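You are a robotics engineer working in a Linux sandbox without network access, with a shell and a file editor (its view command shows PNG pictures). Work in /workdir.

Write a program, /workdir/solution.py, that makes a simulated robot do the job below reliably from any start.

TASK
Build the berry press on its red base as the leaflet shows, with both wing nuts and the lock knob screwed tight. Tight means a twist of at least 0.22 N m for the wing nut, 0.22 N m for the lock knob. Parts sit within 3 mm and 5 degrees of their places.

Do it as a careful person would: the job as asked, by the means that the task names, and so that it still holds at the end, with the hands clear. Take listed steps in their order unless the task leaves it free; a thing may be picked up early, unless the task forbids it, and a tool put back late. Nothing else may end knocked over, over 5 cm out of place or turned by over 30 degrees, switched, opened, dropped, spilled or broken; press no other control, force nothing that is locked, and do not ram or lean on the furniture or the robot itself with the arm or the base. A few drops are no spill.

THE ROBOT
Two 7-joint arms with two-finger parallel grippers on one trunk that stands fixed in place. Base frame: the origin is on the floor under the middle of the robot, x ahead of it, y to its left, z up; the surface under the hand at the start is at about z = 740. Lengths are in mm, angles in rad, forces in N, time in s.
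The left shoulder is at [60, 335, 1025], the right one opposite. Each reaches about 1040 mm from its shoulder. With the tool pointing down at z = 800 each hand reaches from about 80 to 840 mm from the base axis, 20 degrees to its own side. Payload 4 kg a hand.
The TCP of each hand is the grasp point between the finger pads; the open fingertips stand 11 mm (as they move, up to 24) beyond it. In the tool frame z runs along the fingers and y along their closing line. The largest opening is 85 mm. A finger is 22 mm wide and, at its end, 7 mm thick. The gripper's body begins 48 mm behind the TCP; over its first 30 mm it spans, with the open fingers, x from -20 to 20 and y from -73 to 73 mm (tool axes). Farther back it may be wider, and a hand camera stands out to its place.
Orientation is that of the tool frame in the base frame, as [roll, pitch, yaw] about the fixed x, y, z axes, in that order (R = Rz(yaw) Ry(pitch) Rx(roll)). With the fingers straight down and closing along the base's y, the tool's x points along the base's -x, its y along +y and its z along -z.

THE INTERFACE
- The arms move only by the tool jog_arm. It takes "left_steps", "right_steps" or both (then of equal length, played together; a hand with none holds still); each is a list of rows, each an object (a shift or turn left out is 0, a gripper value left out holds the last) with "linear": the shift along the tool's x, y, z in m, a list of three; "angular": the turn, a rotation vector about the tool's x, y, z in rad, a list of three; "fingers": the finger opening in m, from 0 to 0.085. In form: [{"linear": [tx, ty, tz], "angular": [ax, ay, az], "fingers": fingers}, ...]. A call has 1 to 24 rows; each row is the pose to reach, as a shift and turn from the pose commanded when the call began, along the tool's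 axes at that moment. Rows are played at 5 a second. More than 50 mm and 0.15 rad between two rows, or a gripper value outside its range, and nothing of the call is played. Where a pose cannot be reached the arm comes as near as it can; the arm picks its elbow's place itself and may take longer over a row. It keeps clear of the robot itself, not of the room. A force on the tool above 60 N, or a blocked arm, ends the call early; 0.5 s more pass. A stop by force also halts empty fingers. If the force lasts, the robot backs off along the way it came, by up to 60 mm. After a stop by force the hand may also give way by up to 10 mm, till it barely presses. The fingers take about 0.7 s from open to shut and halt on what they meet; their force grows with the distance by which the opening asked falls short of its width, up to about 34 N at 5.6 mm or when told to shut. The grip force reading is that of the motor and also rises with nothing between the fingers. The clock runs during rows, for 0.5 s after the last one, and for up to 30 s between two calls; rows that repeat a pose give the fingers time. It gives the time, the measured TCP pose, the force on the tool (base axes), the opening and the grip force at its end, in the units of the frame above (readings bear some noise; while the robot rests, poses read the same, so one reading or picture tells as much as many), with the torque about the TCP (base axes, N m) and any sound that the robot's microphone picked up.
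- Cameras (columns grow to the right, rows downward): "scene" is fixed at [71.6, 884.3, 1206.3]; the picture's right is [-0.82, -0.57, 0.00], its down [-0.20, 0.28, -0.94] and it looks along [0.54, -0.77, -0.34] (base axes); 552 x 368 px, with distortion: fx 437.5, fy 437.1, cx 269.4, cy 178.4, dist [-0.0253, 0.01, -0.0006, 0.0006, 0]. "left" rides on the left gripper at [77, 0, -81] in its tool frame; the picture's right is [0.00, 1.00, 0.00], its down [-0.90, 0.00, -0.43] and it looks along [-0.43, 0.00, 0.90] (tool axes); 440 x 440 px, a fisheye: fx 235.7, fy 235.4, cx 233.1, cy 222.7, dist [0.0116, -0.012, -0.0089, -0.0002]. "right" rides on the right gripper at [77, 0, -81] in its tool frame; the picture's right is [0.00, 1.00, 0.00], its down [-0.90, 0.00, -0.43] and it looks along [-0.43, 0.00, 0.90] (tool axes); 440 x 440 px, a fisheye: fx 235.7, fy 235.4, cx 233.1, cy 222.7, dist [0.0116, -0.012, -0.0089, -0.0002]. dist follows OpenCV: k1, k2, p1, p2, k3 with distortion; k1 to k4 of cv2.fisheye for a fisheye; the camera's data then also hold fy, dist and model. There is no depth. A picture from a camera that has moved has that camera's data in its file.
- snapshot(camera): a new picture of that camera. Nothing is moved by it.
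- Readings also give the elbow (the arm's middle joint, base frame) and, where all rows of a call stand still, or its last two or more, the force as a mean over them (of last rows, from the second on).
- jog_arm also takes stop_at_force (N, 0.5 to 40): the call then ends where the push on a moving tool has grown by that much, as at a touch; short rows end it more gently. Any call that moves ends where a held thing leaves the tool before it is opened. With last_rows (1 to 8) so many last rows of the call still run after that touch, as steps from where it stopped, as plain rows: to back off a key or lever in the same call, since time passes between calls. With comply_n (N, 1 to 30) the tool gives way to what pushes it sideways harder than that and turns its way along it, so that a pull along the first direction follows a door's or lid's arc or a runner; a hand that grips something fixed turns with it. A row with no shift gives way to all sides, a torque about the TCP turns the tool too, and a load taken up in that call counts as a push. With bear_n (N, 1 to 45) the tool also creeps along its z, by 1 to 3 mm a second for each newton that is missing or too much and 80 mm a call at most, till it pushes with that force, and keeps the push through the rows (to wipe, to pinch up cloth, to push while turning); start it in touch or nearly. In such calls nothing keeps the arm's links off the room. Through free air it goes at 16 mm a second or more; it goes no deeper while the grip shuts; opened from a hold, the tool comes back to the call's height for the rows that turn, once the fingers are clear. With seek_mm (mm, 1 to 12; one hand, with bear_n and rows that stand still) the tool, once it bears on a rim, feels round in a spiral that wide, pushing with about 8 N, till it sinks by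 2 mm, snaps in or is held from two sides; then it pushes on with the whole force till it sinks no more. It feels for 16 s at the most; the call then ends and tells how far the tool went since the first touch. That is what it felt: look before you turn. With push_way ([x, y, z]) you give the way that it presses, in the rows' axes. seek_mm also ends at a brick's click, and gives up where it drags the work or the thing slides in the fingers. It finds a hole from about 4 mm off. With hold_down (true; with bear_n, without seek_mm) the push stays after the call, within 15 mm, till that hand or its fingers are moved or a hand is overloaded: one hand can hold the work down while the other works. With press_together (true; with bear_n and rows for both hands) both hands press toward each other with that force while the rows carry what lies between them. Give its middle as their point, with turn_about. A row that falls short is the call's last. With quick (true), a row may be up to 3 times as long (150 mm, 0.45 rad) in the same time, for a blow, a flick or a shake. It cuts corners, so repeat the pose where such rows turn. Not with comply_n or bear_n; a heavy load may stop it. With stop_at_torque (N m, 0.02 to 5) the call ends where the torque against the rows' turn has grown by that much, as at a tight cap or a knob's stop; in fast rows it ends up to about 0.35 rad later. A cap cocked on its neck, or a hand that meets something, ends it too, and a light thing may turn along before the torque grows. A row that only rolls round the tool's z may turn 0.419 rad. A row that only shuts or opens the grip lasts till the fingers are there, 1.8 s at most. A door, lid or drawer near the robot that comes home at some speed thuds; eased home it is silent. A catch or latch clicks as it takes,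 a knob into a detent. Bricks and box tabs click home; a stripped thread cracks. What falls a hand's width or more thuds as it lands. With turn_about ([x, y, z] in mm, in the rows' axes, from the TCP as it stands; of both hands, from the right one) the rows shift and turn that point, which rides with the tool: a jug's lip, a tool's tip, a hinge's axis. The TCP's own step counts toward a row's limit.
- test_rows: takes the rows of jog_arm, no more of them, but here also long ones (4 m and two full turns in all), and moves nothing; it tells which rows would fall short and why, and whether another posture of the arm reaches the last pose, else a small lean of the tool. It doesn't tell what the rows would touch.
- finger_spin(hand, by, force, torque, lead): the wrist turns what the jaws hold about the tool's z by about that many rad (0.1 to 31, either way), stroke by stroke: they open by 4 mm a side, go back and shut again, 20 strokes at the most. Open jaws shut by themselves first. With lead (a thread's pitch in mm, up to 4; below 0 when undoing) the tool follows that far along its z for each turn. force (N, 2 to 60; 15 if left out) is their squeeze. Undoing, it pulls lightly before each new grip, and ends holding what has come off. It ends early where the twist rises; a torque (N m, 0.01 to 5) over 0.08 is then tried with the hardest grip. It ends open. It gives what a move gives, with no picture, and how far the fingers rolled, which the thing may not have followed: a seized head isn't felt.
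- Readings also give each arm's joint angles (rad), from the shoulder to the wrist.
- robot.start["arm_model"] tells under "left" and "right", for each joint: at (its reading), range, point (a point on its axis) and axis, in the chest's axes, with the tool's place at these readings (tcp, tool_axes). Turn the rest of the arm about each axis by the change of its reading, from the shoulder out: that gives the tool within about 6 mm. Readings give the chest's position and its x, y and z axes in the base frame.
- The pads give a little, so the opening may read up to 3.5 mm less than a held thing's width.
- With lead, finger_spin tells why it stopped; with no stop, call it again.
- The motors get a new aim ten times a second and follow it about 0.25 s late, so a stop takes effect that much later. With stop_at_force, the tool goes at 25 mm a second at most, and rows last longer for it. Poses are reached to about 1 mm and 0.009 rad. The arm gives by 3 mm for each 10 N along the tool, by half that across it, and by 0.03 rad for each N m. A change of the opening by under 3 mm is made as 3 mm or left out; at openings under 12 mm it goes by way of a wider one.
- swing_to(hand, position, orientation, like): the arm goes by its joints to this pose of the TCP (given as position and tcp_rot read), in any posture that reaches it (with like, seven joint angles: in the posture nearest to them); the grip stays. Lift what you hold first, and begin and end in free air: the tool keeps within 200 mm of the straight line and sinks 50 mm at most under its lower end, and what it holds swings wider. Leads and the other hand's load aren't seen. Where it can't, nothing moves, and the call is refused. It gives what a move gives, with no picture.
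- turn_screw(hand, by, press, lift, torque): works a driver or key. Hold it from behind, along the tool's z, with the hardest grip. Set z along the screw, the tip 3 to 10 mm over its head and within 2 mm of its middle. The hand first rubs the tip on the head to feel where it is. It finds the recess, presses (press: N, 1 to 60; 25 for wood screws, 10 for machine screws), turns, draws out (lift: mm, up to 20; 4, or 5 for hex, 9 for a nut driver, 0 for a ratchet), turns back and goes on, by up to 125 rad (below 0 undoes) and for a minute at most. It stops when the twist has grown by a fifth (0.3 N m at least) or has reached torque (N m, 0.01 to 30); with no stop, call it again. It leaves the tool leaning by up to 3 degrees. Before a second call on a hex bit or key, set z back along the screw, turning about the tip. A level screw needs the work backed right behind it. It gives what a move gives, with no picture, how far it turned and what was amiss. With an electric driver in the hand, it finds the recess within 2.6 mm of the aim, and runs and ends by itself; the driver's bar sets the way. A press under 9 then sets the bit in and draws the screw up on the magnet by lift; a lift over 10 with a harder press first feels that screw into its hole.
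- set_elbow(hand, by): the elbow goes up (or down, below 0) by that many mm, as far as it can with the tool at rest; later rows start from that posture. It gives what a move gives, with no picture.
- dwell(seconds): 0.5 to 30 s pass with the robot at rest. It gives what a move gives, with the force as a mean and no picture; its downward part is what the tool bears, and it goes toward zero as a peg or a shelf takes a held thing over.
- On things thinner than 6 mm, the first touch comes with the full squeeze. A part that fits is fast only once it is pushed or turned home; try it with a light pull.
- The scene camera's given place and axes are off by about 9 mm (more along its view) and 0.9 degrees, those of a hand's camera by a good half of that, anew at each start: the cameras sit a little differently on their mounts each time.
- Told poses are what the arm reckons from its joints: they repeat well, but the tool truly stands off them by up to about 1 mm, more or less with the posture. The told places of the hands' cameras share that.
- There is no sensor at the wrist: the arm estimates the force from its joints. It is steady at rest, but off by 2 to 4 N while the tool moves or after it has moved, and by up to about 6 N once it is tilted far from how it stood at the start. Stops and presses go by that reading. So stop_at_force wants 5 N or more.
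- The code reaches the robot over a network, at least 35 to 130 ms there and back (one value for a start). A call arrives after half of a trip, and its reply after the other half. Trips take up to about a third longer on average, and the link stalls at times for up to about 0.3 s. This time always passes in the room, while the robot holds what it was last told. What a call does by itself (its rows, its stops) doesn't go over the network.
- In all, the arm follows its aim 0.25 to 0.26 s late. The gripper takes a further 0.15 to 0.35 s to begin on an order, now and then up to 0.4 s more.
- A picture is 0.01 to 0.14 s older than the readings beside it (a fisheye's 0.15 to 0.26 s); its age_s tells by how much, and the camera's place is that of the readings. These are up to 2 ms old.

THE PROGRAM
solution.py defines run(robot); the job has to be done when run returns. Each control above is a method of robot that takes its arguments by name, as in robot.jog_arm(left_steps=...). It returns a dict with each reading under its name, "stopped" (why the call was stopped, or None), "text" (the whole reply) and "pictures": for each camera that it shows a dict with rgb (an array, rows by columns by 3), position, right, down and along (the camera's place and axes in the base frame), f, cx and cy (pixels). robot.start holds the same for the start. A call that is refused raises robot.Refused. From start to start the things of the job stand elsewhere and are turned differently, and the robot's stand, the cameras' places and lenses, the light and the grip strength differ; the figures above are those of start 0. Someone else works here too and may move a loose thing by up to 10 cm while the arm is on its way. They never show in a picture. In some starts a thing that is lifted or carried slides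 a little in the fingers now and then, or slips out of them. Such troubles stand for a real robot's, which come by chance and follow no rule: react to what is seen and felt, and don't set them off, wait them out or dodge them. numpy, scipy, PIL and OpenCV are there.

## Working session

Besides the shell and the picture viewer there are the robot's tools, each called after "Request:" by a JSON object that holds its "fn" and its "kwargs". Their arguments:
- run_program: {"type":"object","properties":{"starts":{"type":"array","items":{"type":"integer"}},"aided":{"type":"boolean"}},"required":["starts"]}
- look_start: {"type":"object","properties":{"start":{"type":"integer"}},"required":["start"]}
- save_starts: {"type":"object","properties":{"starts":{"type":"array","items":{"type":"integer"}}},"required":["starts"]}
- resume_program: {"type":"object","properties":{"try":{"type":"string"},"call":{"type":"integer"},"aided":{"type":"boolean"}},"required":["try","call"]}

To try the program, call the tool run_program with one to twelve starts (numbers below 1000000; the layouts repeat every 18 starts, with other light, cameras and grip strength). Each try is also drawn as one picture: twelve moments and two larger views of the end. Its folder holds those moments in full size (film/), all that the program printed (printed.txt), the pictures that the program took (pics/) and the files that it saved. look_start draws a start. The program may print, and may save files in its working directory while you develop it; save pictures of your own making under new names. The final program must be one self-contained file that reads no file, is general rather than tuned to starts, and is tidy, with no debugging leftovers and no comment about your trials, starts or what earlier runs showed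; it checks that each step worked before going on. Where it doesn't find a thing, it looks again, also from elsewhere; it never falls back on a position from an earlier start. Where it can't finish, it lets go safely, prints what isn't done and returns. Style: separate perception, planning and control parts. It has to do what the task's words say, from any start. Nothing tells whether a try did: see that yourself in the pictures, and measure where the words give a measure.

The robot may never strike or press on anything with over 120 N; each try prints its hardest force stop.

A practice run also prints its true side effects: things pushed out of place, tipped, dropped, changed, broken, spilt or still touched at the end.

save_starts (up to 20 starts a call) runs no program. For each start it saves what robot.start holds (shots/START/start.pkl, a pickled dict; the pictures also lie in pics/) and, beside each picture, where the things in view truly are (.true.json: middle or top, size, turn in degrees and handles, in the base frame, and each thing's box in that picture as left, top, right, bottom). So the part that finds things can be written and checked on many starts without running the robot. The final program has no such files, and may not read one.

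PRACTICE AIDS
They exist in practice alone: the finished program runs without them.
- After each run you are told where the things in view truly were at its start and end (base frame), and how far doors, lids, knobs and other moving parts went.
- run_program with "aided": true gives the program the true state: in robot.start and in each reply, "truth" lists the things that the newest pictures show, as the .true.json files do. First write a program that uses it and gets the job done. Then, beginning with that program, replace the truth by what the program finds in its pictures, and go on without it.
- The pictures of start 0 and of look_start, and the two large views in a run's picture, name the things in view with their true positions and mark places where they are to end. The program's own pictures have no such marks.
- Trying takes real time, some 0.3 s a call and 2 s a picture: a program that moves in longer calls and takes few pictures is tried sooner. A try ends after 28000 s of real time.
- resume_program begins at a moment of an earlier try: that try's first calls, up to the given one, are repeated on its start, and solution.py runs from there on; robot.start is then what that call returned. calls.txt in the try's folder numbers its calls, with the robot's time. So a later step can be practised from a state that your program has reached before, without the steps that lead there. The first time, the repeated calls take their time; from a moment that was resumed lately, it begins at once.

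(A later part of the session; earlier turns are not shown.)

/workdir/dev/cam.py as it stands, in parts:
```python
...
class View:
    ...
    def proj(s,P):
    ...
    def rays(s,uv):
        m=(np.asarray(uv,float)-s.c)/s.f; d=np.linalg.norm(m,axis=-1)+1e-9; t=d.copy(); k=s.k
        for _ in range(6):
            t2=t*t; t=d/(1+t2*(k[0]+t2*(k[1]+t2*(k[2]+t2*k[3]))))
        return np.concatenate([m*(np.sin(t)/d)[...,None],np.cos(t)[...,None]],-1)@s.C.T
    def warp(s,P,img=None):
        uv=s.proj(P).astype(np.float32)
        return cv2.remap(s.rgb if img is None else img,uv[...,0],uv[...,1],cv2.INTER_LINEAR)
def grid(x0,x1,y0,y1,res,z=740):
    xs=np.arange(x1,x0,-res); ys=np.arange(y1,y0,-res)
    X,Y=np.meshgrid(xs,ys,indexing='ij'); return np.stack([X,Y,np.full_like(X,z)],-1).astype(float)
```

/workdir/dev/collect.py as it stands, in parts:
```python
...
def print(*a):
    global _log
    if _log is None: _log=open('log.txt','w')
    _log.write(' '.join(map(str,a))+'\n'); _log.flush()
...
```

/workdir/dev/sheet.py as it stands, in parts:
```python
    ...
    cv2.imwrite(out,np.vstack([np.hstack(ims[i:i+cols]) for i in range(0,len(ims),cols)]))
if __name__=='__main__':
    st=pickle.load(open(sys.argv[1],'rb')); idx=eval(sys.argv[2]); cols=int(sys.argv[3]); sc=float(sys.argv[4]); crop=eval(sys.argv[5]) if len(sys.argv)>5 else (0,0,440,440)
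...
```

Request:
{"fn": "run_program", "kwargs": {"starts": [2,3,5,7,8,9,11,12,14,15,16,17]}}

```text
start 2: the program ran to its end; ended at 94 s after 51 calls; force stops 0; side effects: none; picture: runs/005_start2/film.png
truly, at the start (base frame, mm): berry press base middle [614.0, 20.0, 849.0], turned -90.0 degrees; oak stave middle [419.0, 325.0, 746.0], turned -33.0 degrees; oak stave middle [489.0, 454.0, 746.0], turned -27.0 degrees; oak stave middle [406.0, 127.0, 746.0], turned -1.0 degrees; oak stave middle [592.0, 420.0, 746.0], turned 47.0 degrees; oak stave middle [831.0, 389.0, 746.0], turned 163.0 degrees; oak stave middle [625.0, 568.0, 746.0], turned 92.0 degrees; oak stave middle [475.0, 144.0, 746.0], turned -107.0 degrees; oak stave middle [493.0, 374.0, 746.0], turned -66.0 degrees; basket hoop middle [520.0, 270.0, 751.0], turned -90.0 degrees; sieve sleeve middle [783.0, -80.0, 802.0], turned 93.0 degrees; wooden plunger middle [763.0, -339.0, 804.0], turned 49.0 degrees; press crossbar middle [452.0, -395.0, 797.0], turned 92.0 degrees; press handle middle [620.0, -199.0, 749.0], turned -83.0 degrees; wing nut middle [613.0, -329.0, 749.0], turned 34.0 degrees; wing nut middle [541.0, -339.0, 749.0], turned -148.0 degrees
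truly, at the end (base frame, mm): berry press base middle [614.0, 20.0, 849.0], turned -90.0 degrees; oak stave middle [419.0, 325.0, 746.0], turned -33.0 degrees; oak stave middle [489.0, 454.0, 746.0], turned -27.0 degrees; oak stave middle [406.0, 127.0, 746.0], turned -1.0 degrees; oak stave middle [592.0, 420.0, 746.0], turned 47.0 degrees; oak stave middle [831.0, 389.0, 746.0], turned 163.0 degrees; oak stave middle [625.0, 568.0, 746.0], turned 92.0 degrees; oak stave middle [475.0, 144.0, 746.0], turned -107.0 degrees; oak stave middle [493.0, 374.0, 746.0], turned -66.0 degrees; basket hoop middle [520.0, 270.0, 751.0], turned -90.0 degrees; sieve sleeve middle [783.0, -80.0, 802.0], turned 93.0 degrees; wooden plunger middle [763.0, -339.0, 804.0], turned 49.0 degrees; press crossbar middle [452.0, -395.0, 797.0], turned 92.0 degrees; press handle middle [620.0, -199.0, 749.0], turned -83.0 degrees; wing nut middle [613.0, -329.0, 749.0], turned 34.0 degrees; wing nut middle [541.0, -339.0, 749.0], turned -148.0 degrees

start 3: the program ran to its end; ended at 90 s after 51 calls; force stops 0; side effects: none; picture: runs/005_start3/film.png
truly, at the start (base frame, mm): berry press base middle [613.0, -30.0, 849.0], turned -90.0 degrees; oak stave middle [604.0, 462.0, 746.0], turned 118.0 degrees; oak stave middle [490.0, 353.0, 746.0], turned 74.0 degrees; oak stave middle [439.0, 43.0, 746.0], turned 108.0 degrees; oak stave middle [850.0, 302.0, 746.0], turned 160.0 degrees; oak stave middle [754.0, 46.0, 746.0], turned -139.0 degrees; oak stave middle [659.0, 135.0, 751.0], turned 90.0 degrees; oak stave middle [740.0, -47.0, 746.0], turned -126.0 degrees; oak stave middle [487.0, -27.0, 746.0], turned 141.0 degrees; basket hoop middle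 [507.0, 198.0, 751.0], turned 90.0 degrees; sieve sleeve middle [869.0, -280.0, 802.0], turned -156.0 degrees; wooden plunger middle [720.0, -406.0, 804.0], turned -106.0 degrees; press crossbar middle [493.0, -312.0, 799.0], turned -88.0 degrees; press handle middle [582.0, -241.0, 749.0], turned -90.0 degrees; wing nut middle [700.0, -237.0, 749.0], turned -33.0 degrees; wing nut middle [640.0, -314.0, 749.0], turned -31.0 degrees
truly, at the end (base frame, mm): berry press base middle [613.0, -30.0, 849.0], turned -90.0 degrees; oak stave middle [604.0, 462.0, 746.0], turned 118.0 degrees; oak stave middle [490.0, 353.0, 746.0], turned 74.0 degrees; oak stave middle [439.0, 43.0, 746.0], turned 108.0 degrees; oak stave middle [850.0, 302.0, 746.0], turned 160.0 degrees; oak stave middle [754.0, 46.0, 746.0], turned -139.0 degrees; oak stave middle [659.0, 135.0, 751.0], turned 90.0 degrees; oak stave middle [740.0, -47.0, 746.0], turned -126.0 degrees; oak stave middle [487.0, -27.0, 746.0], turned 141.0 degrees; basket hoop middle [507.0, 198.0, 751.0], turned 90.0 degrees; sieve sleeve middle [869.0, -280.0, 802.0], turned -156.0 degrees; wooden plunger middle [720.0, -406.0, 804.0], turned -106.0 degrees; press crossbar middle [493.0, -312.0, 799.0], turned -88.0 degrees; press handle middle [582.0, -241.0, 749.0], turned -90.0 degrees; wing nut middle [700.0, -237.0, 749.0], turned -33.0 degrees; wing nut middle [640.0, -314.0, 749.0], turned -31.0 degrees

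start 5: the program ran to its end; ended at 94 s after 51 calls; force stops 0; side effects: none; picture: runs/005_start5/film.png
truly, at the start (base frame, mm): berry press base middle [574.0, -16.0, 849.0], turned 177.0 degrees; oak stave middle [699.0, 173.0, 746.0], turned 40.0 degrees; oak stave middle [744.0, 42.0, 746.0], turned 18.0 degrees; oak stave middle [632.0, 448.0, 746.0], turned -83.0 degrees; oak stave middle [876.0, 248.0, 746.0], turned 27.0 degrees; oak stave middle [583.0, 330.0, 760.0], turned 36.0 degrees; oak stave middle [723.0, 117.0, 746.0], turned -119.0 degrees; oak stave middle [618.0, 182.0, 746.0], turned 83.0 degrees; oak stave middle [746.0, -102.0, 746.0], turned 146.0 degrees; basket hoop middle [497.0, 269.0, 751.0], turned 171.0 degrees; sieve sleeve middle [762.0, -242.0, 802.0], turned 116.0 degrees; wooden plunger middle [666.0, -468.0, 804.0], turned -99.0 degrees; press crossbar middle [449.0, -275.0, 799.0], turned -82.0 degrees; press handle middle [631.0, -214.0, 749.0], turned -108.0 degrees; wing nut middle [655.0, -336.0, 749.0], turned 16.0 degrees; wing nut middle [536.0, -332.0, 749.0], turned 149.0 degrees
truly, at the end (base frame, mm): berry press base middle [574.0, -16.0, 849.0], turned 177.0 degrees; oak stave middle [699.0, 173.0, 746.0], turned 40.0 degrees; oak stave middle [744.0, 42.0, 746.0], turned 18.0 degrees; oak stave middle [632.0, 448.0, 746.0], turned -83.0 degrees; oak stave middle [876.0, 248.0, 746.0], turned 27.0 degrees; oak stave middle [583.0, 330.0, 760.0], turned 36.0 degrees; oak stave middle [723.0, 117.0, 746.0], turned -119.0 degrees; oak stave middle [618.0, 182.0, 746.0], turned 83.0 degrees; oak stave middle [746.0, -102.0, 746.0], turned 146.0 degrees; basket hoop middle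 [497.0, 269.0, 751.0], turned 171.0 degrees; sieve sleeve middle [762.0, -242.0, 802.0], turned 116.0 degrees; wooden plunger middle [666.0, -468.0, 804.0], turned -99.0 degrees; press crossbar middle [449.0, -275.0, 799.0], turned -82.0 degrees; press handle middle [631.0, -214.0, 749.0], turned -108.0 degrees; wing nut middle [655.0, -336.0, 749.0], turned 16.0 degrees; wing nut middle [536.0, -332.0, 749.0], turned 149.0 degrees

start 7: the program ran to its end; ended at 95 s after 51 calls; force stops 0; side effects: none; picture: runs/005_start7/film.png
truly, at the start (base frame, mm): berry press base middle [614.0, 70.0, 849.0], turned -90.0 degrees; oak stave middle [649.0, 521.0, 746.0], turned 120.0 degrees; oak stave middle [760.0, 219.0, 760.0], turned -67.0 degrees; oak stave middle [702.0, 509.0, 746.0], turned -55.0 degrees; oak stave middle [560.0, 416.0, 758.0], turned 88.0 degrees; oak stave middle [743.0, 228.0, 751.0], turned 113.0 degrees; oak stave middle [433.0, 185.0, 746.0], turned -11.0 degrees; oak stave middle [800.0, 49.0, 746.0], turned -159.0 degrees; oak stave middle [457.0, 549.0, 746.0], turned -155.0 degrees; basket hoop middle [512.0, 312.0, 751.0], turned -91.0 degrees; sieve sleeve middle [710.0, -144.0, 802.0], turned -11.0 degrees; wooden plunger middle [699.0, -288.0, 804.0], turned 122.0 degrees; press crossbar middle [518.0, -232.0, 799.0], turned -92.0 degrees; press handle middle [813.0, -186.0, 749.0], turned 81.0 degrees; wing nut middle [446.0, -27.0, 749.0], turned 166.0 degrees; wing nut middle [583.0, -196.0, 749.0], turned 115.0 degrees
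truly, at the end (base frame, mm): berry press base middle [614.0, 70.0, 849.0], turned -90.0 degrees; oak stave middle [649.0, 521.0, 746.0], turned 120.0 degrees; oak stave middle [760.0, 219.0, 760.0], turned -67.0 degrees; oak stave middle [702.0, 509.0, 746.0], turned -55.0 degrees; oak stave middle [560.0, 416.0, 758.0], turned 88.0 degrees; oak stave middle [743.0, 228.0, 751.0], turned 113.0 degrees; oak stave middle [433.0, 185.0, 746.0], turned -11.0 degrees; oak stave middle [800.0, 49.0, 746.0], turned -159.0 degrees; oak stave middle [457.0, 549.0, 746.0], turned -155.0 degrees; basket hoop middle [512.0, 312.0, 751.0], turned -91.0 degrees; sieve sleeve middle [710.0, -144.0, 802.0], turned -11.0 degrees; wooden plunger middle [699.0, -288.0, 804.0], turned 122.0 degrees; press crossbar middle [518.0, -232.0, 799.0], turned -92.0 degrees; press handle middle [813.0, -186.0, 749.0], turned 81.0 degrees; wing nut middle [446.0, -27.0, 749.0], turned 166.0 degrees; wing nut middle [583.0, -196.0, 749.0], turned 115.0 degrees

start 8: the program ran to its end; ended at 90 s after 51 calls; force stops 0; side effects: none; picture: runs/005_start8/film.png
truly, at the start (base frame, mm): berry press base middle [663.0, 70.0, 849.0], turned -90.0 degrees; oak stave middle [480.0, 499.0, 746.0], turned 61.0 degrees; oak stave middle [827.0, 489.0, 746.0], turned 157.0 degrees; oak stave middle [672.0, 331.0, 797.0], turned -161.0 degrees; oak stave middle [672.0, 241.0, 746.0], turned -96.0 degrees; oak stave middle [488.0, 424.0, 797.0], turned 45.0 degrees; oak stave middle [489.0, 175.0, 746.0], turned -130.0 degrees; oak stave middle [723.0, 515.0, 746.0], turned 94.0 degrees; oak stave middle [841.0, -82.0, 746.0], turned 151.0 degrees; basket hoop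 middle [570.0, 320.0, 751.0], turned -90.0 degrees; sieve sleeve middle [680.0, -157.0, 802.0], turned 19.0 degrees; wooden plunger middle [919.0, -238.0, 804.0], turned 157.0 degrees; press crossbar middle [717.0, -370.0, 789.0], turned 177.0 degrees; press handle middle [514.0, 18.0, 749.0], turned -73.0 degrees; wing nut middle [581.0, -146.0, 749.0], turned 94.0 degrees; wing nut middle [600.0, -294.0, 749.0], turned 146.0 degrees
truly, at the end (base frame, mm): berry press base middle [663.0, 70.0, 849.0], turned -90.0 degrees; oak stave middle [480.0, 499.0, 746.0], turned 61.0 degrees; oak stave middle [827.0, 489.0, 746.0], turned 157.0 degrees; oak stave middle [672.0, 331.0, 797.0], turned -161.0 degrees; oak stave middle [672.0, 241.0, 746.0], turned -96.0 degrees; oak stave middle [488.0, 424.0, 797.0], turned 45.0 degrees; oak stave middle [489.0, 175.0, 746.0], turned -130.0 degrees; oak stave middle [723.0, 515.0, 746.0], turned 94.0 degrees; oak stave middle [841.0, -82.0, 746.0], turned 151.0 degrees; basket hoop middle [570.0, 320.0, 751.0], turned -90.0 degrees; sieve sleeve middle [680.0, -157.0, 802.0], turned 19.0 degrees; wooden plunger middle [919.0, -238.0, 804.0], turned 157.0 degrees; press crossbar middle [717.0, -370.0, 789.0], turned 177.0 degrees; press handle middle [514.0, 18.0, 749.0], turned -73.0 degrees; wing nut middle [581.0, -146.0, 749.0], turned 94.0 degrees; wing nut middle [600.0, -294.0, 749.0], turned 146.0 degrees

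start 9: the program ran to its end; ended at 92 s after 51 calls; force stops 0; side effects: none; picture: runs/005_start9/film.png
truly, at the start (base frame, mm): berry press base middle [675.0, 88.0, 849.0], turned -179.0 degrees; oak stave middle [490.0, 480.0, 746.0], turned 84.0 degrees; oak stave middle [577.0, 547.0, 746.0], turned -1.0 degrees; oak stave middle [491.0, 55.0, 746.0], turned 167.0 degrees; oak stave middle [653.0, 400.0, 797.0], turned 69.0 degrees; oak stave middle [558.0, 409.0, 746.0], turned -116.0 degrees; oak stave middle [612.0, 443.0, 746.0], turned 26.0 degrees; oak stave middle [844.0, 311.0, 746.0], turned 3.0 degrees; oak stave middle [757.0, 279.0, 778.0], turned 9.0 degrees; basket hoop middle [468.0, 294.0, 751.0], turned -106.0 degrees; sieve sleeve middle [662.0, -196.0, 802.0], turned 93.0 degrees; wooden plunger middle [632.0, -372.0, 804.0], turned 93.0 degrees; press crossbar middle [475.0, -253.0, 799.0], turned -84.0 degrees; press handle middle [549.0, -163.0, 749.0], turned 88.0 degrees; wing nut middle [486.0, -88.0, 749.0], turned 14.0 degrees; wing nut middle [699.0, -86.0, 749.0], turned -41.0 degrees
truly, at the end (base frame, mm): berry press base middle [675.0, 88.0, 849.0], turned -179.0 degrees; oak stave middle [490.0, 480.0, 746.0], turned 84.0 degrees; oak stave middle [577.0, 547.0, 746.0], turned -1.0 degrees; oak stave middle [491.0, 55.0, 746.0], turned 167.0 degrees; oak stave middle [653.0, 400.0, 797.0], turned 69.0 degrees; oak stave middle [558.0, 409.0, 746.0], turned -116.0 degrees; oak stave middle [612.0, 443.0, 746.0], turned 26.0 degrees; oak stave middle [844.0, 311.0, 746.0], turned 3.0 degrees; oak stave middle [757.0, 279.0, 778.0], turned 9.0 degrees; basket hoop middle [468.0,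 294.0, 751.0], turned -106.0 degrees; sieve sleeve middle [662.0, -196.0, 802.0], turned 93.0 degrees; wooden plunger middle [632.0, -372.0, 804.0], turned 93.0 degrees; press crossbar middle [475.0, -253.0, 799.0], turned -84.0 degrees; press handle middle [549.0, -163.0, 749.0], turned 88.0 degrees; wing nut middle [486.0, -88.0, 749.0], turned 14.0 degrees; wing nut middle [699.0, -86.0, 749.0], turned -41.0 degrees

start 11: the program ran to its end; ended at 90 s after 51 calls; force stops 0; side effects: none; picture: runs/005_start11/film.png
truly, at the start (base frame, mm): berry press base middle [675.0, -90.0, 849.0], turned -86.0 degrees; oak stave middle [615.0, 244.0, 746.0], turned -4.0 degrees; oak stave middle [620.0, 88.0, 746.0], turned -11.0 degrees; oak stave middle [859.0, 317.0, 746.0], turned 148.0 degrees; oak stave middle [579.0, 333.0, 746.0], turned -165.0 degrees; oak stave middle [477.0, 346.0, 746.0], turned -176.0 degrees; oak stave middle [472.0, 280.0, 746.0], turned 12.0 degrees; oak stave middle [786.0, 231.0, 768.0], turned 0.0 degrees; oak stave middle [657.0, 319.0, 752.0], turned -135.0 degrees; basket hoop middle [498.0, 161.0, 751.0], turned -5.0 degrees; sieve sleeve middle [789.0, -339.0, 802.0], turned -52.0 degrees; wooden plunger middle [556.0, -562.0, 804.0], turned -131.0 degrees; press crossbar middle [414.0, -413.0, 789.0], turned -93.0 degrees; press handle middle [531.0, -123.0, 749.0], turned 89.0 degrees; wing nut middle [400.0, -152.0, 749.0], turned -98.0 degrees; wing nut middle [635.0, -264.0, 749.0], turned 6.0 degrees
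truly, at the end (base frame, mm): berry press base middle [675.0, -90.0, 849.0], turned -86.0 degrees; oak stave middle [615.0, 244.0, 746.0], turned -4.0 degrees; oak stave middle [620.0, 88.0, 746.0], turned -11.0 degrees; oak stave middle [859.0, 317.0, 746.0], turned 148.0 degrees; oak stave middle [579.0, 333.0, 746.0], turned -165.0 degrees; oak stave middle [477.0, 346.0, 746.0], turned -176.0 degrees; oak stave middle [472.0, 280.0, 746.0], turned 12.0 degrees; oak stave middle [786.0, 231.0, 768.0], turned 0.0 degrees; oak stave middle [657.0, 319.0, 752.0], turned -135.0 degrees; basket hoop middle [498.0, 161.0, 751.0], turned -5.0 degrees; sieve sleeve middle [789.0, -339.0, 802.0], turned -52.0 degrees; wooden plunger middle [556.0, -562.0, 804.0], turned -131.0 degrees; press crossbar middle [414.0, -413.0, 789.0], turned -93.0 degrees; press handle middle [531.0, -123.0, 749.0], turned 89.0 degrees; wing nut middle [400.0, -152.0, 749.0], turned -98.0 degrees; wing nut middle [635.0, -264.0, 749.0], turned 6.0 degrees

start 12: the program ran to its end; ended at 87 s after 48 calls; force stops 0; side effects: none; picture: runs/005_start12/film.png
truly, at the start (base frame, mm): berry press base middle [705.0, 143.0, 849.0], turned 178.0 degrees; oak stave middle [526.0, 615.0, 746.0], turned 11.0 degrees; oak stave middle [491.0, 237.0, 746.0], turned 77.0 degrees; oak stave middle [638.0, 535.0, 746.0], turned -21.0 degrees; oak stave middle [672.0, 496.0, 752.0], turned -82.0 degrees; oak stave middle [849.0, 502.0, 746.0], turned 113.0 degrees; oak stave middle [712.0, 212.0, 746.0], turned 24.0 degrees; oak stave middle [780.0, 483.0, 751.0], turned -136.0 degrees; oak stave middle [819.0, 377.0, 751.0], turned 180.0 degrees; basket hoop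 middle [500.0, 375.0, 751.0], turned -85.0 degrees; sieve sleeve middle [496.0, 89.0, 802.0], turned 124.0 degrees; wooden plunger middle [765.0, -68.0, 804.0], turned -156.0 degrees; press crossbar middle [524.0, -295.0, 789.0], turned -95.0 degrees; press handle middle [594.0, -64.0, 749.0], turned -88.0 degrees; wing nut middle [587.0, -352.0, 749.0], turned 34.0 degrees; wing nut middle [517.0, -43.0, 749.0], turned 65.0 degrees
truly, at the end (base frame, mm): berry press base middle [705.0, 143.0, 849.0], turned 178.0 degrees; oak stave middle [526.0, 615.0, 746.0], turned 11.0 degrees; oak stave middle [491.0, 237.0, 746.0], turned 77.0 degrees; oak stave middle [638.0, 535.0, 746.0], turned -21.0 degrees; oak stave middle [672.0, 496.0, 752.0], turned -82.0 degrees; oak stave middle [849.0, 502.0, 746.0], turned 113.0 degrees; oak stave middle [712.0, 212.0, 746.0], turned 24.0 degrees; oak stave middle [780.0, 483.0, 751.0], turned -136.0 degrees; oak stave middle [819.0, 377.0, 751.0], turned 180.0 degrees; basket hoop middle [500.0, 375.0, 751.0], turned -85.0 degrees; sieve sleeve middle [496.0, 89.0, 802.0], turned 124.0 degrees; wooden plunger middle [765.0, -68.0, 804.0], turned -156.0 degrees; press crossbar middle [524.0, -295.0, 789.0], turned -95.0 degrees; press handle middle [594.0, -64.0, 749.0], turned -88.0 degrees; wing nut middle [587.0, -352.0, 749.0], turned 34.0 degrees; wing nut middle [517.0, -43.0, 749.0], turned 65.0 degrees

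start 14: the program ran to its end; ended at 90 s after 51 calls; force stops 0; side effects: none; picture: runs/005_start14/film.png
truly, at the start (base frame, mm): berry press base middle [627.0, -90.0, 849.0], turned -89.0 degrees; oak stave middle [464.0, 443.0, 746.0], turned -12.0 degrees; oak stave middle [586.0, 381.0, 746.0], turned -151.0 degrees; oak stave middle [718.0, 322.0, 746.0], turned -165.0 degrees; oak stave middle [473.0, -59.0, 746.0], turned 80.0 degrees; oak stave middle [816.0, 148.0, 746.0], turned 169.0 degrees; oak stave middle [556.0, 83.0, 746.0], turned 90.0 degrees; oak stave middle [840.0, 294.0, 746.0], turned -47.0 degrees; oak stave middle [671.0, 67.0, 746.0], turned 123.0 degrees; basket hoop middle [529.0, 199.0, 751.0], turned 172.0 degrees; sieve sleeve middle [713.0, -286.0, 802.0], turned -17.0 degrees; wooden plunger middle [782.0, -432.0, 804.0], turned 33.0 degrees; press crossbar middle [384.0, -271.0, 755.0], turned 93.0 degrees; press handle middle [663.0, -566.0, 749.0], turned 22.0 degrees; wing nut middle [786.0, -96.0, 749.0], turned -71.0 degrees; wing nut middle [659.0, -397.0, 749.0], turned -175.0 degrees
truly, at the end (base frame, mm): berry press base middle [627.0, -90.0, 849.0], turned -89.0 degrees; oak stave middle [464.0, 443.0, 746.0], turned -12.0 degrees; oak stave middle [586.0, 381.0, 746.0], turned -151.0 degrees; oak stave middle [718.0, 322.0, 746.0], turned -165.0 degrees; oak stave middle [473.0, -59.0, 746.0], turned 80.0 degrees; oak stave middle [816.0, 148.0, 746.0], turned 169.0 degrees; oak stave middle [556.0, 83.0, 746.0], turned 90.0 degrees; oak stave middle [840.0, 294.0, 746.0], turned -47.0 degrees; oak stave middle [671.0, 67.0, 746.0], turned 123.0 degrees; basket hoop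 middle [529.0, 199.0, 751.0], turned 172.0 degrees; sieve sleeve middle [713.0, -286.0, 802.0], turned -17.0 degrees; wooden plunger middle [782.0, -432.0, 804.0], turned 33.0 degrees; press crossbar middle [384.0, -271.0, 755.0], turned 93.0 degrees; press handle middle [663.0, -566.0, 749.0], turned 22.0 degrees; wing nut middle [786.0, -96.0, 749.0], turned -71.0 degrees; wing nut middle [659.0, -397.0, 749.0], turned -175.0 degrees

start 15: the program ran to its end; ended at 96 s after 51 calls; force stops 0; side effects: none; picture: runs/005_start15/film.png
truly, at the start (base frame, mm): berry press base middle [614.0, 20.0, 849.0], turned -90.0 degrees; oak stave middle [711.0, 462.0, 746.0], turned 139.0 degrees; oak stave middle [804.0, 191.0, 746.0], turned -74.0 degrees; oak stave middle [556.0, 41.0, 746.0], turned -15.0 degrees; oak stave middle [647.0, 165.0, 746.0], turned 113.0 degrees; oak stave middle [496.0, 378.0, 746.0], turned 14.0 degrees; oak stave middle [603.0, 420.0, 746.0], turned 30.0 degrees; oak stave middle [419.0, 138.0, 746.0], turned 172.0 degrees; oak stave middle [729.0, 182.0, 797.0], turned -163.0 degrees; basket hoop middle [520.0, 270.0, 751.0], turned -90.0 degrees; sieve sleeve middle [893.0, -284.0, 802.0], turned -77.0 degrees; wooden plunger middle [703.0, -441.0, 804.0], turned 69.0 degrees; press crossbar middle [495.0, -387.0, 794.0], turned -76.0 degrees; press handle middle [714.0, -206.0, 749.0], turned 127.0 degrees; wing nut middle [777.0, 68.0, 749.0], turned 49.0 degrees; wing nut middle [627.0, -315.0, 749.0], turned -54.0 degrees
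truly, at the end (base frame, mm): berry press base middle [614.0, 20.0, 849.0], turned -90.0 degrees; oak stave middle [711.0, 462.0, 746.0], turned 139.0 degrees; oak stave middle [804.0, 191.0, 746.0], turned -74.0 degrees; oak stave middle [556.0, 41.0, 746.0], turned -15.0 degrees; oak stave middle [647.0, 165.0, 746.0], turned 113.0 degrees; oak stave middle [496.0, 378.0, 746.0], turned 14.0 degrees; oak stave middle [603.0, 420.0, 746.0], turned 30.0 degrees; oak stave middle [419.0, 138.0, 746.0], turned 172.0 degrees; oak stave middle [729.0, 182.0, 797.0], turned -163.0 degrees; basket hoop middle [520.0, 270.0, 751.0], turned -90.0 degrees; sieve sleeve middle [893.0, -284.0, 802.0], turned -77.0 degrees; wooden plunger middle [703.0, -441.0, 804.0], turned 69.0 degrees; press crossbar middle [495.0, -387.0, 794.0], turned -76.0 degrees; press handle middle [714.0, -206.0, 749.0], turned 127.0 degrees; wing nut middle [777.0, 68.0, 749.0], turned 49.0 degrees; wing nut middle [627.0, -315.0, 749.0], turned -54.0 degrees

start 16: the program ran to its end; ended at 68 s after 39 calls; force stops 0; side effects: none; picture: runs/005_start16/film.png
truly, at the start (base frame, mm): berry press base middle [482.0, 465.0, 849.0], turned -104.0 degrees; oak stave middle [550.0, 803.0, 746.0], turned -166.0 degrees; oak stave middle [465.0, 924.0, 746.0], turned -24.0 degrees; oak stave middle [547.0, 644.0, 746.0], turned 96.0 degrees; oak stave middle [324.0, 933.0, 746.0], turned 99.0 degrees; oak stave middle [207.0, 831.0, 746.0], turned 143.0 degrees; oak stave middle [223.0, 517.0, 746.0], turned -173.0 degrees; oak stave middle [312.0, 609.0, 746.0], turned -103.0 degrees; oak stave middle [610.0, 661.0, 746.0], turned 146.0 degrees; basket hoop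 middle [110.0, 730.0, 751.0], turned 136.0 degrees; sieve sleeve middle [741.0, 384.0, 802.0], turned -30.0 degrees; wooden plunger middle [949.0, 391.0, 804.0], turned -65.0 degrees; press crossbar middle [654.0, 196.0, 792.0], turned 142.0 degrees; press handle middle [694.0, 286.0, 749.0], turned -61.0 degrees; wing nut middle [865.0, 129.0, 749.0], turned 147.0 degrees; wing nut middle [815.0, 218.0, 749.0], turned 64.0 degrees
truly, at the end (base frame, mm): berry press base middle [482.0, 465.0, 849.0], turned -104.0 degrees; oak stave middle [550.0, 803.0, 746.0], turned -166.0 degrees; oak stave middle [465.0, 924.0, 746.0], turned -24.0 degrees; oak stave middle [547.0, 644.0, 746.0], turned 96.0 degrees; oak stave middle [324.0, 933.0, 746.0], turned 99.0 degrees; oak stave middle [207.0, 831.0, 746.0], turned 143.0 degrees; oak stave middle [223.0, 517.0, 746.0], turned -173.0 degrees; oak stave middle [312.0, 609.0, 746.0], turned -103.0 degrees; oak stave middle [610.0, 661.0, 746.0], turned 146.0 degrees; basket hoop middle [110.0, 730.0, 751.0], turned 136.0 degrees; sieve sleeve middle [741.0, 384.0, 802.0], turned -30.0 degrees; wooden plunger middle [949.0, 391.0, 804.0], turned -65.0 degrees; press crossbar middle [654.0, 196.0, 792.0], turned 142.0 degrees; press handle middle [694.0, 286.0, 749.0], turned -61.0 degrees; wing nut middle [865.0, 129.0, 749.0], turned 147.0 degrees; wing nut middle [815.0, 218.0, 749.0], turned 64.0 degrees

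start 17: the program ran to its end; ended at 89 s after 51 calls; force stops 0; side effects: none; picture: runs/005_start17/film.png
truly, at the start (base frame, mm): berry press base middle [528.0, -10.0, 849.0], turned -88.0 degrees; oak stave middle [809.0, 150.0, 746.0], turned 69.0 degrees; oak stave middle [699.0, 14.0, 746.0], turned -74.0 degrees; oak stave middle [500.0, 437.0, 746.0], turned 107.0 degrees; oak stave middle [848.0, 373.0, 746.0], turned 80.0 degrees; oak stave middle [689.0, 18.0, 758.0], turned -82.0 degrees; oak stave middle [676.0, 137.0, 746.0], turned -145.0 degrees; oak stave middle [567.0, 337.0, 746.0], turned -110.0 degrees; oak stave middle [648.0, 372.0, 753.0], turned -94.0 degrees; basket hoop middle [501.0, 213.0, 751.0], turned -95.0 degrees; sieve sleeve middle [755.0, -197.0, 802.0], turned 30.0 degrees; wooden plunger middle [775.0, -469.0, 804.0], turned 22.0 degrees; press crossbar middle [521.0, -314.0, 789.0], turned 13.0 degrees; press handle middle [799.0, 4.0, 749.0], turned -100.0 degrees; wing nut middle [750.0, -372.0, 749.0], turned 99.0 degrees; wing nut middle [542.0, -551.0, 749.0], turned 90.0 degrees
truly, at the end (base frame, mm): berry press base middle [528.0, -10.0, 849.0], turned -88.0 degrees; oak stave middle [809.0, 150.0, 746.0], turned 69.0 degrees; oak stave middle [699.0, 14.0, 746.0], turned -74.0 degrees; oak stave middle [500.0, 437.0, 746.0], turned 107.0 degrees; oak stave middle [848.0, 373.0, 746.0], turned 80.0 degrees; oak stave middle [689.0, 18.0, 758.0], turned -82.0 degrees; oak stave middle [676.0, 137.0, 746.0], turned -145.0 degrees; oak stave middle [567.0, 337.0, 746.0], turned -110.0 degrees; oak stave middle [648.0, 372.0, 753.0], turned -94.0 degrees; basket hoop middle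 [501.0, 213.0, 751.0], turned -95.0 degrees; sieve sleeve middle [755.0, -197.0, 802.0], turned 30.0 degrees; wooden plunger middle [775.0, -469.0, 804.0], turned 22.0 degrees; press crossbar middle [521.0, -314.0, 789.0], turned 13.0 degrees; press handle middle [799.0, 4.0, 749.0], turned -100.0 degrees; wing nut middle [750.0, -372.0, 749.0], turned 99.0 degrees; wing nut middle [542.0, -551.0, 749.0], turned 90.0 degrees
```

```bash
cd /workdir; ls runs; tail -qn1 runs/005*/log.txt | awk '{print $(NF-1),$NF}' | tr '\n' ';'; grep -h "stopped\|refused\|no ik" runs/005*/log.txt | cut -c1-200
```

```text
002_start0
003_start0
004_start0
004_start1
004_start10
004_start6
005_start11
005_start12
005_start14
005_start15
005_start16
005_start17
005_start2
005_start3
005_start5
005_start7
005_start8
005_start9
88.0 101.9;84.8 99.9;87.9 101.5;93.6 109.1;64.8 77.1;86.8 100.9;92.3 105.4;86.6 99.6;92.1 106.6;92.3 107.3;87.9 100.6;89.7 102.2;stopped stopped in row 6 (right hand): the arm was blocked; the commanded pose is now the measured one
```

```bash
cd /workdir
grep -l stopped runs/005*/log.txt; grep -B2 -A3 stopped runs/005*/log.txt | cut -c1-220
```

```text
runs/005_start12/log.txt
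runs/005_start12/log.txt:stopped stopped in row 6 (right hand): the arm was blocked; the commanded pose is now the measured one
runs/005_start12/log.txt-left s-190_450 [ 513.3  556.5 1002.3] [-0.73  0.3  -0.34  1.72  0.16  0.78 -0.12] [-0.717, 0.305, -0.328, 1.723, 0.155, 0.785, -0.124] 13.3 15.3
runs/005_start12/log.txt-left s-190_225 [ 506.8  349.6 1001.9] [-0.37  0.17 -0.37  1.9   0.1   0.74 -0.08] [-0.473, 0.182, -0.494, 1.899, 0.143, 0.731, -0.122] 16.6 19.9
runs/005_start12/log.txt-left s-190_0 [ 508.8  143.5 1002.6] [ 0.11  0.26 -0.35  1.79  0.14  0.77 -0.12] [-0.115, 0.304, -0.654, 1.78, 0.307, 0.787, -0.271] 19.6 24.5
```

```bash
cd /workdir; cat > dev/ba.py <<'E'
import pickle,numpy as np,sys,cv2,time,glob
sys.path.insert(0,'/workdir/dev')
from cam import *
from scipy.spatial.transform import Rotation as Rot
from scipy.optimize import least_squares
def rv(v): return Rot.from_rotvec(v).as_matrix()
def apply(v0,d,e):
    v=View.__new__(View); v.__dict__.update(v0.__dict__)
    v.C=rv(e[3:]/300)@v0.C@rv(d[3:]/300); v.o=v0.o+v0.C@d[:3]+e[:3]; return v
def ba(store,table,verbose=False,res=1.25,sig=(.35,.35)):
    x,y,yaw=table; Rz=rv([0,0,yaw])
    V0=[View(s['pic']) for s in store]; side=[0 if s['side']=='left' else 1 for s in store]; n=len(V0)
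    P=np.zeros(13+6*n)
    def views(P): return [apply(V0[i],P[6*side[i]:6*side[i]+6],P[13+6*i:19+6*i]) for i in range(n)]
    uu,vv=np.meshgrid(np.arange(440),np.arange(440))
    for it,(srch,res) in enumerate(((12,2.5),(4,1.25),(2,1.25))):
        G=grid(-330,330,-540,540,res,740+P[12])@Rz.T+[x,y,0]
        V=views(P); O=[];M=[]
        for v in V:
            g=np.log(v.rgb.astype(np.float32).sum(2)+10)
            ok=((np.hypot(uu-v.c[0],vv-v.c[1])<215)&(vv<270)&(vv>2)&(uu>2)&(uu<437)).astype(np.float32)
            o=v.warp(G,g); m=(v.warp(G,ok)>.99)&(np.linalg.norm(G-v.o,axis=2)<1.75*(v.o[2]-740))
            o=cv2.GaussianBlur(o,(0,0),1.0)-cv2.GaussianBlur(o,(0,0),5.); O.append(o); M.append(m)
        h=int(24/res); obs=[]
        for a in range(n):
            for b in range(a+1,n):
                m=cv2.erode((M[a]&M[b]).astype(np.uint8),np.ones((2*h+2*srch+1,)*2),borderValue=0)
                for i,j in np.argwhere(m[::h*2,::h*2])*h*2:
                    t=O[a][i-h:i+h+1,j-h:j+h+1]; 
                    if it>0 and t.std()>.035: continue
                    c=cv2.matchTemplate(O[b][i-h-srch:i+h+srch+1,j-h-srch:j+h+srch+1],t,cv2.TM_CCOEFF_NORMED)
                    p,q=np.unravel_index(c.argmax(),c.shape)
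                    if c[p,q]<.7 or min(p,q)==0 or max(p,q)==2*srch: continue
                    w=c[p-1:p+2,q-1:q+2].astype(float)
                    g=np.array([w[2,1]-w[0,1],w[1,2]-w[1,0]])/2; H=-np.array([[w[2,1]+w[0,1]-2*w[1,1],(w[2,2]+w[0,0]-w[0,2]-w[2,0])/4],[0,w[1,2]+w[1,0]-2*w[1,1]]]); H[1,0]=H[0,1]
                    ev,U=np.linalg.eigh(H)
                    if ev[0]<=1e-3: continue
                    d=np.array([p-srch,q-srch])+np.linalg.solve(H,g)
                    W=(U*np.sqrt(ev/(1.02-c[p,q]))).T/res*4
                    A=G[i,j]; B=A-Rz@[d[0]*res,d[1]*res,0]
                    obs.append((a,b,*V[a].proj(A),*V[b].proj(B),*(W@Rz[:2,:2].T).ravel()))
        obs=np.array(obs); ia=obs[:,0].astype(int); ib=obs[:,1].astype(int); W=obs[:,6:].reshape(-1,2,2)
        tmp=View(store[0]['pic'],np.eye(3),np.zeros(3)); ra=tmp.rays(obs[:,2:4]); rb=tmp.rays(obs[:,4:6])
        def resid(P):
            V=views(P); C=np.array([v.C for v in V]); o=np.array([v.o for v in V])
            def hit(i,r):
                d=np.einsum('nij,nj->ni',C[i],r); return o[i,:2]+d[:,:2]*((740+P[12]-o[i,2])/d[:,2])[:,None]
            return np.einsum('nij,nj->ni',W,hit(ia,ra)-hit(ib,rb)).ravel()
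        pw=np.r_[[1/20]*12,1/3,np.tile([1/sig[0]]*3+[1/sig[1]]*3,n)]*(3 if it==0 else 1)
        pw[:12]=1/20
        for k in range(8 if it==0 else 4):
            r=resid(P)
            if k%4==0: J=np.column_stack([(resid(P+1e-2*e)-r)/1e-2 for e in np.eye(len(P))])
            s=max(1.48*np.median(abs(r)),.5); rn=np.repeat(np.linalg.norm(r.reshape(-1,2),axis=1),2); w=1/(1+(rn/s/2)**2)**2/s**2/3
            Hh=(J.T*w)@J+np.diag(pw**2); P=P-np.linalg.solve(Hh,(J.T*w)@r+pw**2*P)
        if verbose: print(it,len(obs),round(s,2),P[:13].round(2))
    return P,views(P),np.sqrt(np.diag(np.linalg.inv(Hh)))
if __name__=='__main__':
    np.set_printoptions(suppress=True,linewidth=200)
    out={}
    for d in sorted(glob.glob('/workdir/runs/00[45]_start*')):
        t=time.time(); st=pickle.load(open(d+'/store.pkl','rb')); P,V,sd=ba(st,pickle.load(open(d+'/table.pkl','rb')))
        e=P[13:].reshape(-1,6)
        print(d[-9:],P[:13].round(1),'view rms',e.std(0).round(2),round(time.time()-t),flush=True); out[d]=P
    print(sd[:13].round(2))
    pickle.dump(out,open('/workdir/dev/ba.pkl','wb'))
E
OMP_NUM_THREADS=1 python3 dev/ba.py
```

```text
04_start0 [-0.5 -7.3  2.   1.  -1.6 -1.2 -1.5  1.6  8.1  0.3  1.7 -1.1 -1.7] view rms [0.14 0.12 0.2  0.19 0.14 0.19] 5
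04_start1 [ 2.9  3.1 -0.7  2.6 -0.6 -3.9 -0.9 -0.1  2.4 -2.2  0.3 -1.6  0.9] view rms [0.19 0.11 0.17 0.14 0.23 0.14] 5
4_start10 [  7.2   7.3   5.6   3.8   3.1  -2.3  -1.    7.3 -12.6   0.2  -2.5  -0.7  -1.2] view rms [0.1  0.09 0.08 0.14 0.12 0.14] 3
04_start6 [ 1.8 -0.5 -9.5  0.6  1.  -0.1  0.7  4.5 -5.6 -1.4  2.2 -1.3  0.8] view rms [0.07 0.08 0.09 0.13 0.1  0.12] 5
5_start11 [ 0.5  1.4  0.2  1.1 -2.3  0.8  4.1  1.5  1.5  2.   1.  -0.9 -1.5] view rms [0.21 0.12 0.2  0.17 0.2  0.46] 5
5_start12 [-3.5  0.3 -9.1  3.2  0.4 -1.5  3.6  6.9 -8.8  0.1 -0.4 -0.2  0.9] view rms [0.19 0.09 0.11 0.12 0.15 0.14] 4
5_start14 [ 3.2  0.7  7.   3.3  1.9  1.1 -2.8  0.1  5.9 -0.3  1.3 -1.   0.4] view rms [0.13 0.1  0.19 0.12 0.15 0.11] 4
5_start15 [ 6.1 -1.2 -1.2  3.8  1.7 -1.3 -0.7 -4.1 -3.9 -3.2  5.2  3.5 -4. ] view rms [0.14 0.19 0.17 0.19 0.11 0.15] 5
5_start16 [ 1.2 -0.1  5.6 -0.7 -0.4  1.7  0.   0.   0.   0.   0.   0.   0.5] view rms [0.06 0.07 0.11 0.08 0.07 0.07] 3
5_start17 [-0.5  5.8 -5.2 -0.2  1.7  1.3  1.3  1.2  7.7 -0.2  2.6 -1.6  2.8] view rms [0.1  0.11 0.22 0.22 0.15 0.22] 5
05_start2 [-2.4 -2.2 -3.3  0.5 -0.7  0.6  0.2  3.  -4.6  2.5 -2.1  1.1 -0.6] view rms [0.23 0.14 0.15 0.15 0.28 0.15] 4
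05_start3 [ 4.5  8.9 -5.2  0.6  0.8  1.3 -4.6  3.2 -3.8  2.1 -0.6  2.3 -2. ] view rms [0.18 0.07 0.12 0.14 0.24 0.11] 4
05_start5 [ 1.3  5.9 -3.7  2.6 -2.3 -2.   0.9  2.1  2.9 -0.1  0.6 -3.  -1.1] view rms [0.12 0.11 0.14 0.17 0.14 0.18] 5
05_start7 [-3.8  4.7 -0.6  0.5  2.2  2.3  2.1 -5.9 -4.2  0.5  0.9  1.6 -2.2] view rms [0.08 0.07 0.14 0.16 0.14 0.13] 5
05_start8 [-0.5 -0.9  6.1  2.6 -2.1 -0.8  2.5  4.9  3.   3.8  1.2 -1.5 -3.1] view rms [0.22 0.19 0.16 0.19 0.21 0.26] 5
05_start9 [ -4.5  -0.8 -10.4  -0.   -0.7   1.3   0.6  -1.6 -10.6  -0.4   0.8  -0.4  -0.1] view rms [0.13 0.15 0.17 0.17 0.16 0.18] 5
[0.22 0.46 1.01 0.2  0.16 0.19 0.24 0.44 1.02 0.19 0.16 0.19 1.08]
```

```bash
cd /workdir; sed -i 's/pw=np.r_\[\[1\/20\]\*12,1\/3,/pw=np.r_[[1\/20]*12,1\/.1,/' dev/ba.py; OMP_NUM_THREADS=1 python3 dev/ba.py | cut -c1-110 | tail -4; python3 - <<'E'
import pickle,numpy as np,cv2
st=pickle.load(open('runs/004_start0/store.pkl','rb'))
ims=np.array([s['pic']['rgb'] for s in st if s['side']=='left']).astype(float)
m=np.median(ims,0); m=(255*(m/255)**.6).astype(np.uint8)
im=cv2.resize(m[260:440,:,::-1],None,fx=4.5,fy=4.5,interpolation=cv2.INTER_CUBIC)
for u in range(0,440,20): cv2.line(im,(int((u+.5)*4.5),0),(int((u+.5)*4.5),10),(0,255,0)); cv2.putText(im,str(u),(int(u*4.5)-10,24),0,.45,(0,0,255))
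for v in range(280,440,20): cv2.line(im,(0,int((v-259.5)*4.5)),(10,int((v-259.5)*4.5)),(0,255,0)); cv2.putText(im,str(v),(12,int((v-259)*4.5)),0,.45,(0,255,255))
cv2.imwrite('view/a.png',im)
E
```

```text
05_start7 [-3.7  5.4 -2.5  0.5  2.2  2.3  2.1 -5.2 -6.1  0.5  0.9  1.6 -0. ] view rms [0.11 0.1  0.14 0.17 0.1
05_start8 [-0.3  0.2  3.4  2.6 -2.1 -0.9  2.3  5.9  0.3  3.9  1.1 -1.5 -0. ] view rms [0.26 0.23 0.14 0.21 0.2
05_start9 [ -4.5  -0.8 -10.4  -0.   -0.7   1.3   0.6  -1.6 -10.7  -0.4   0.8  -0.4  -0. ] view rms [0.13 0.15 
[0.22 0.27 0.26 0.2  0.16 0.19 0.23 0.26 0.26 0.19 0.16 0.19 0.1 ]
```

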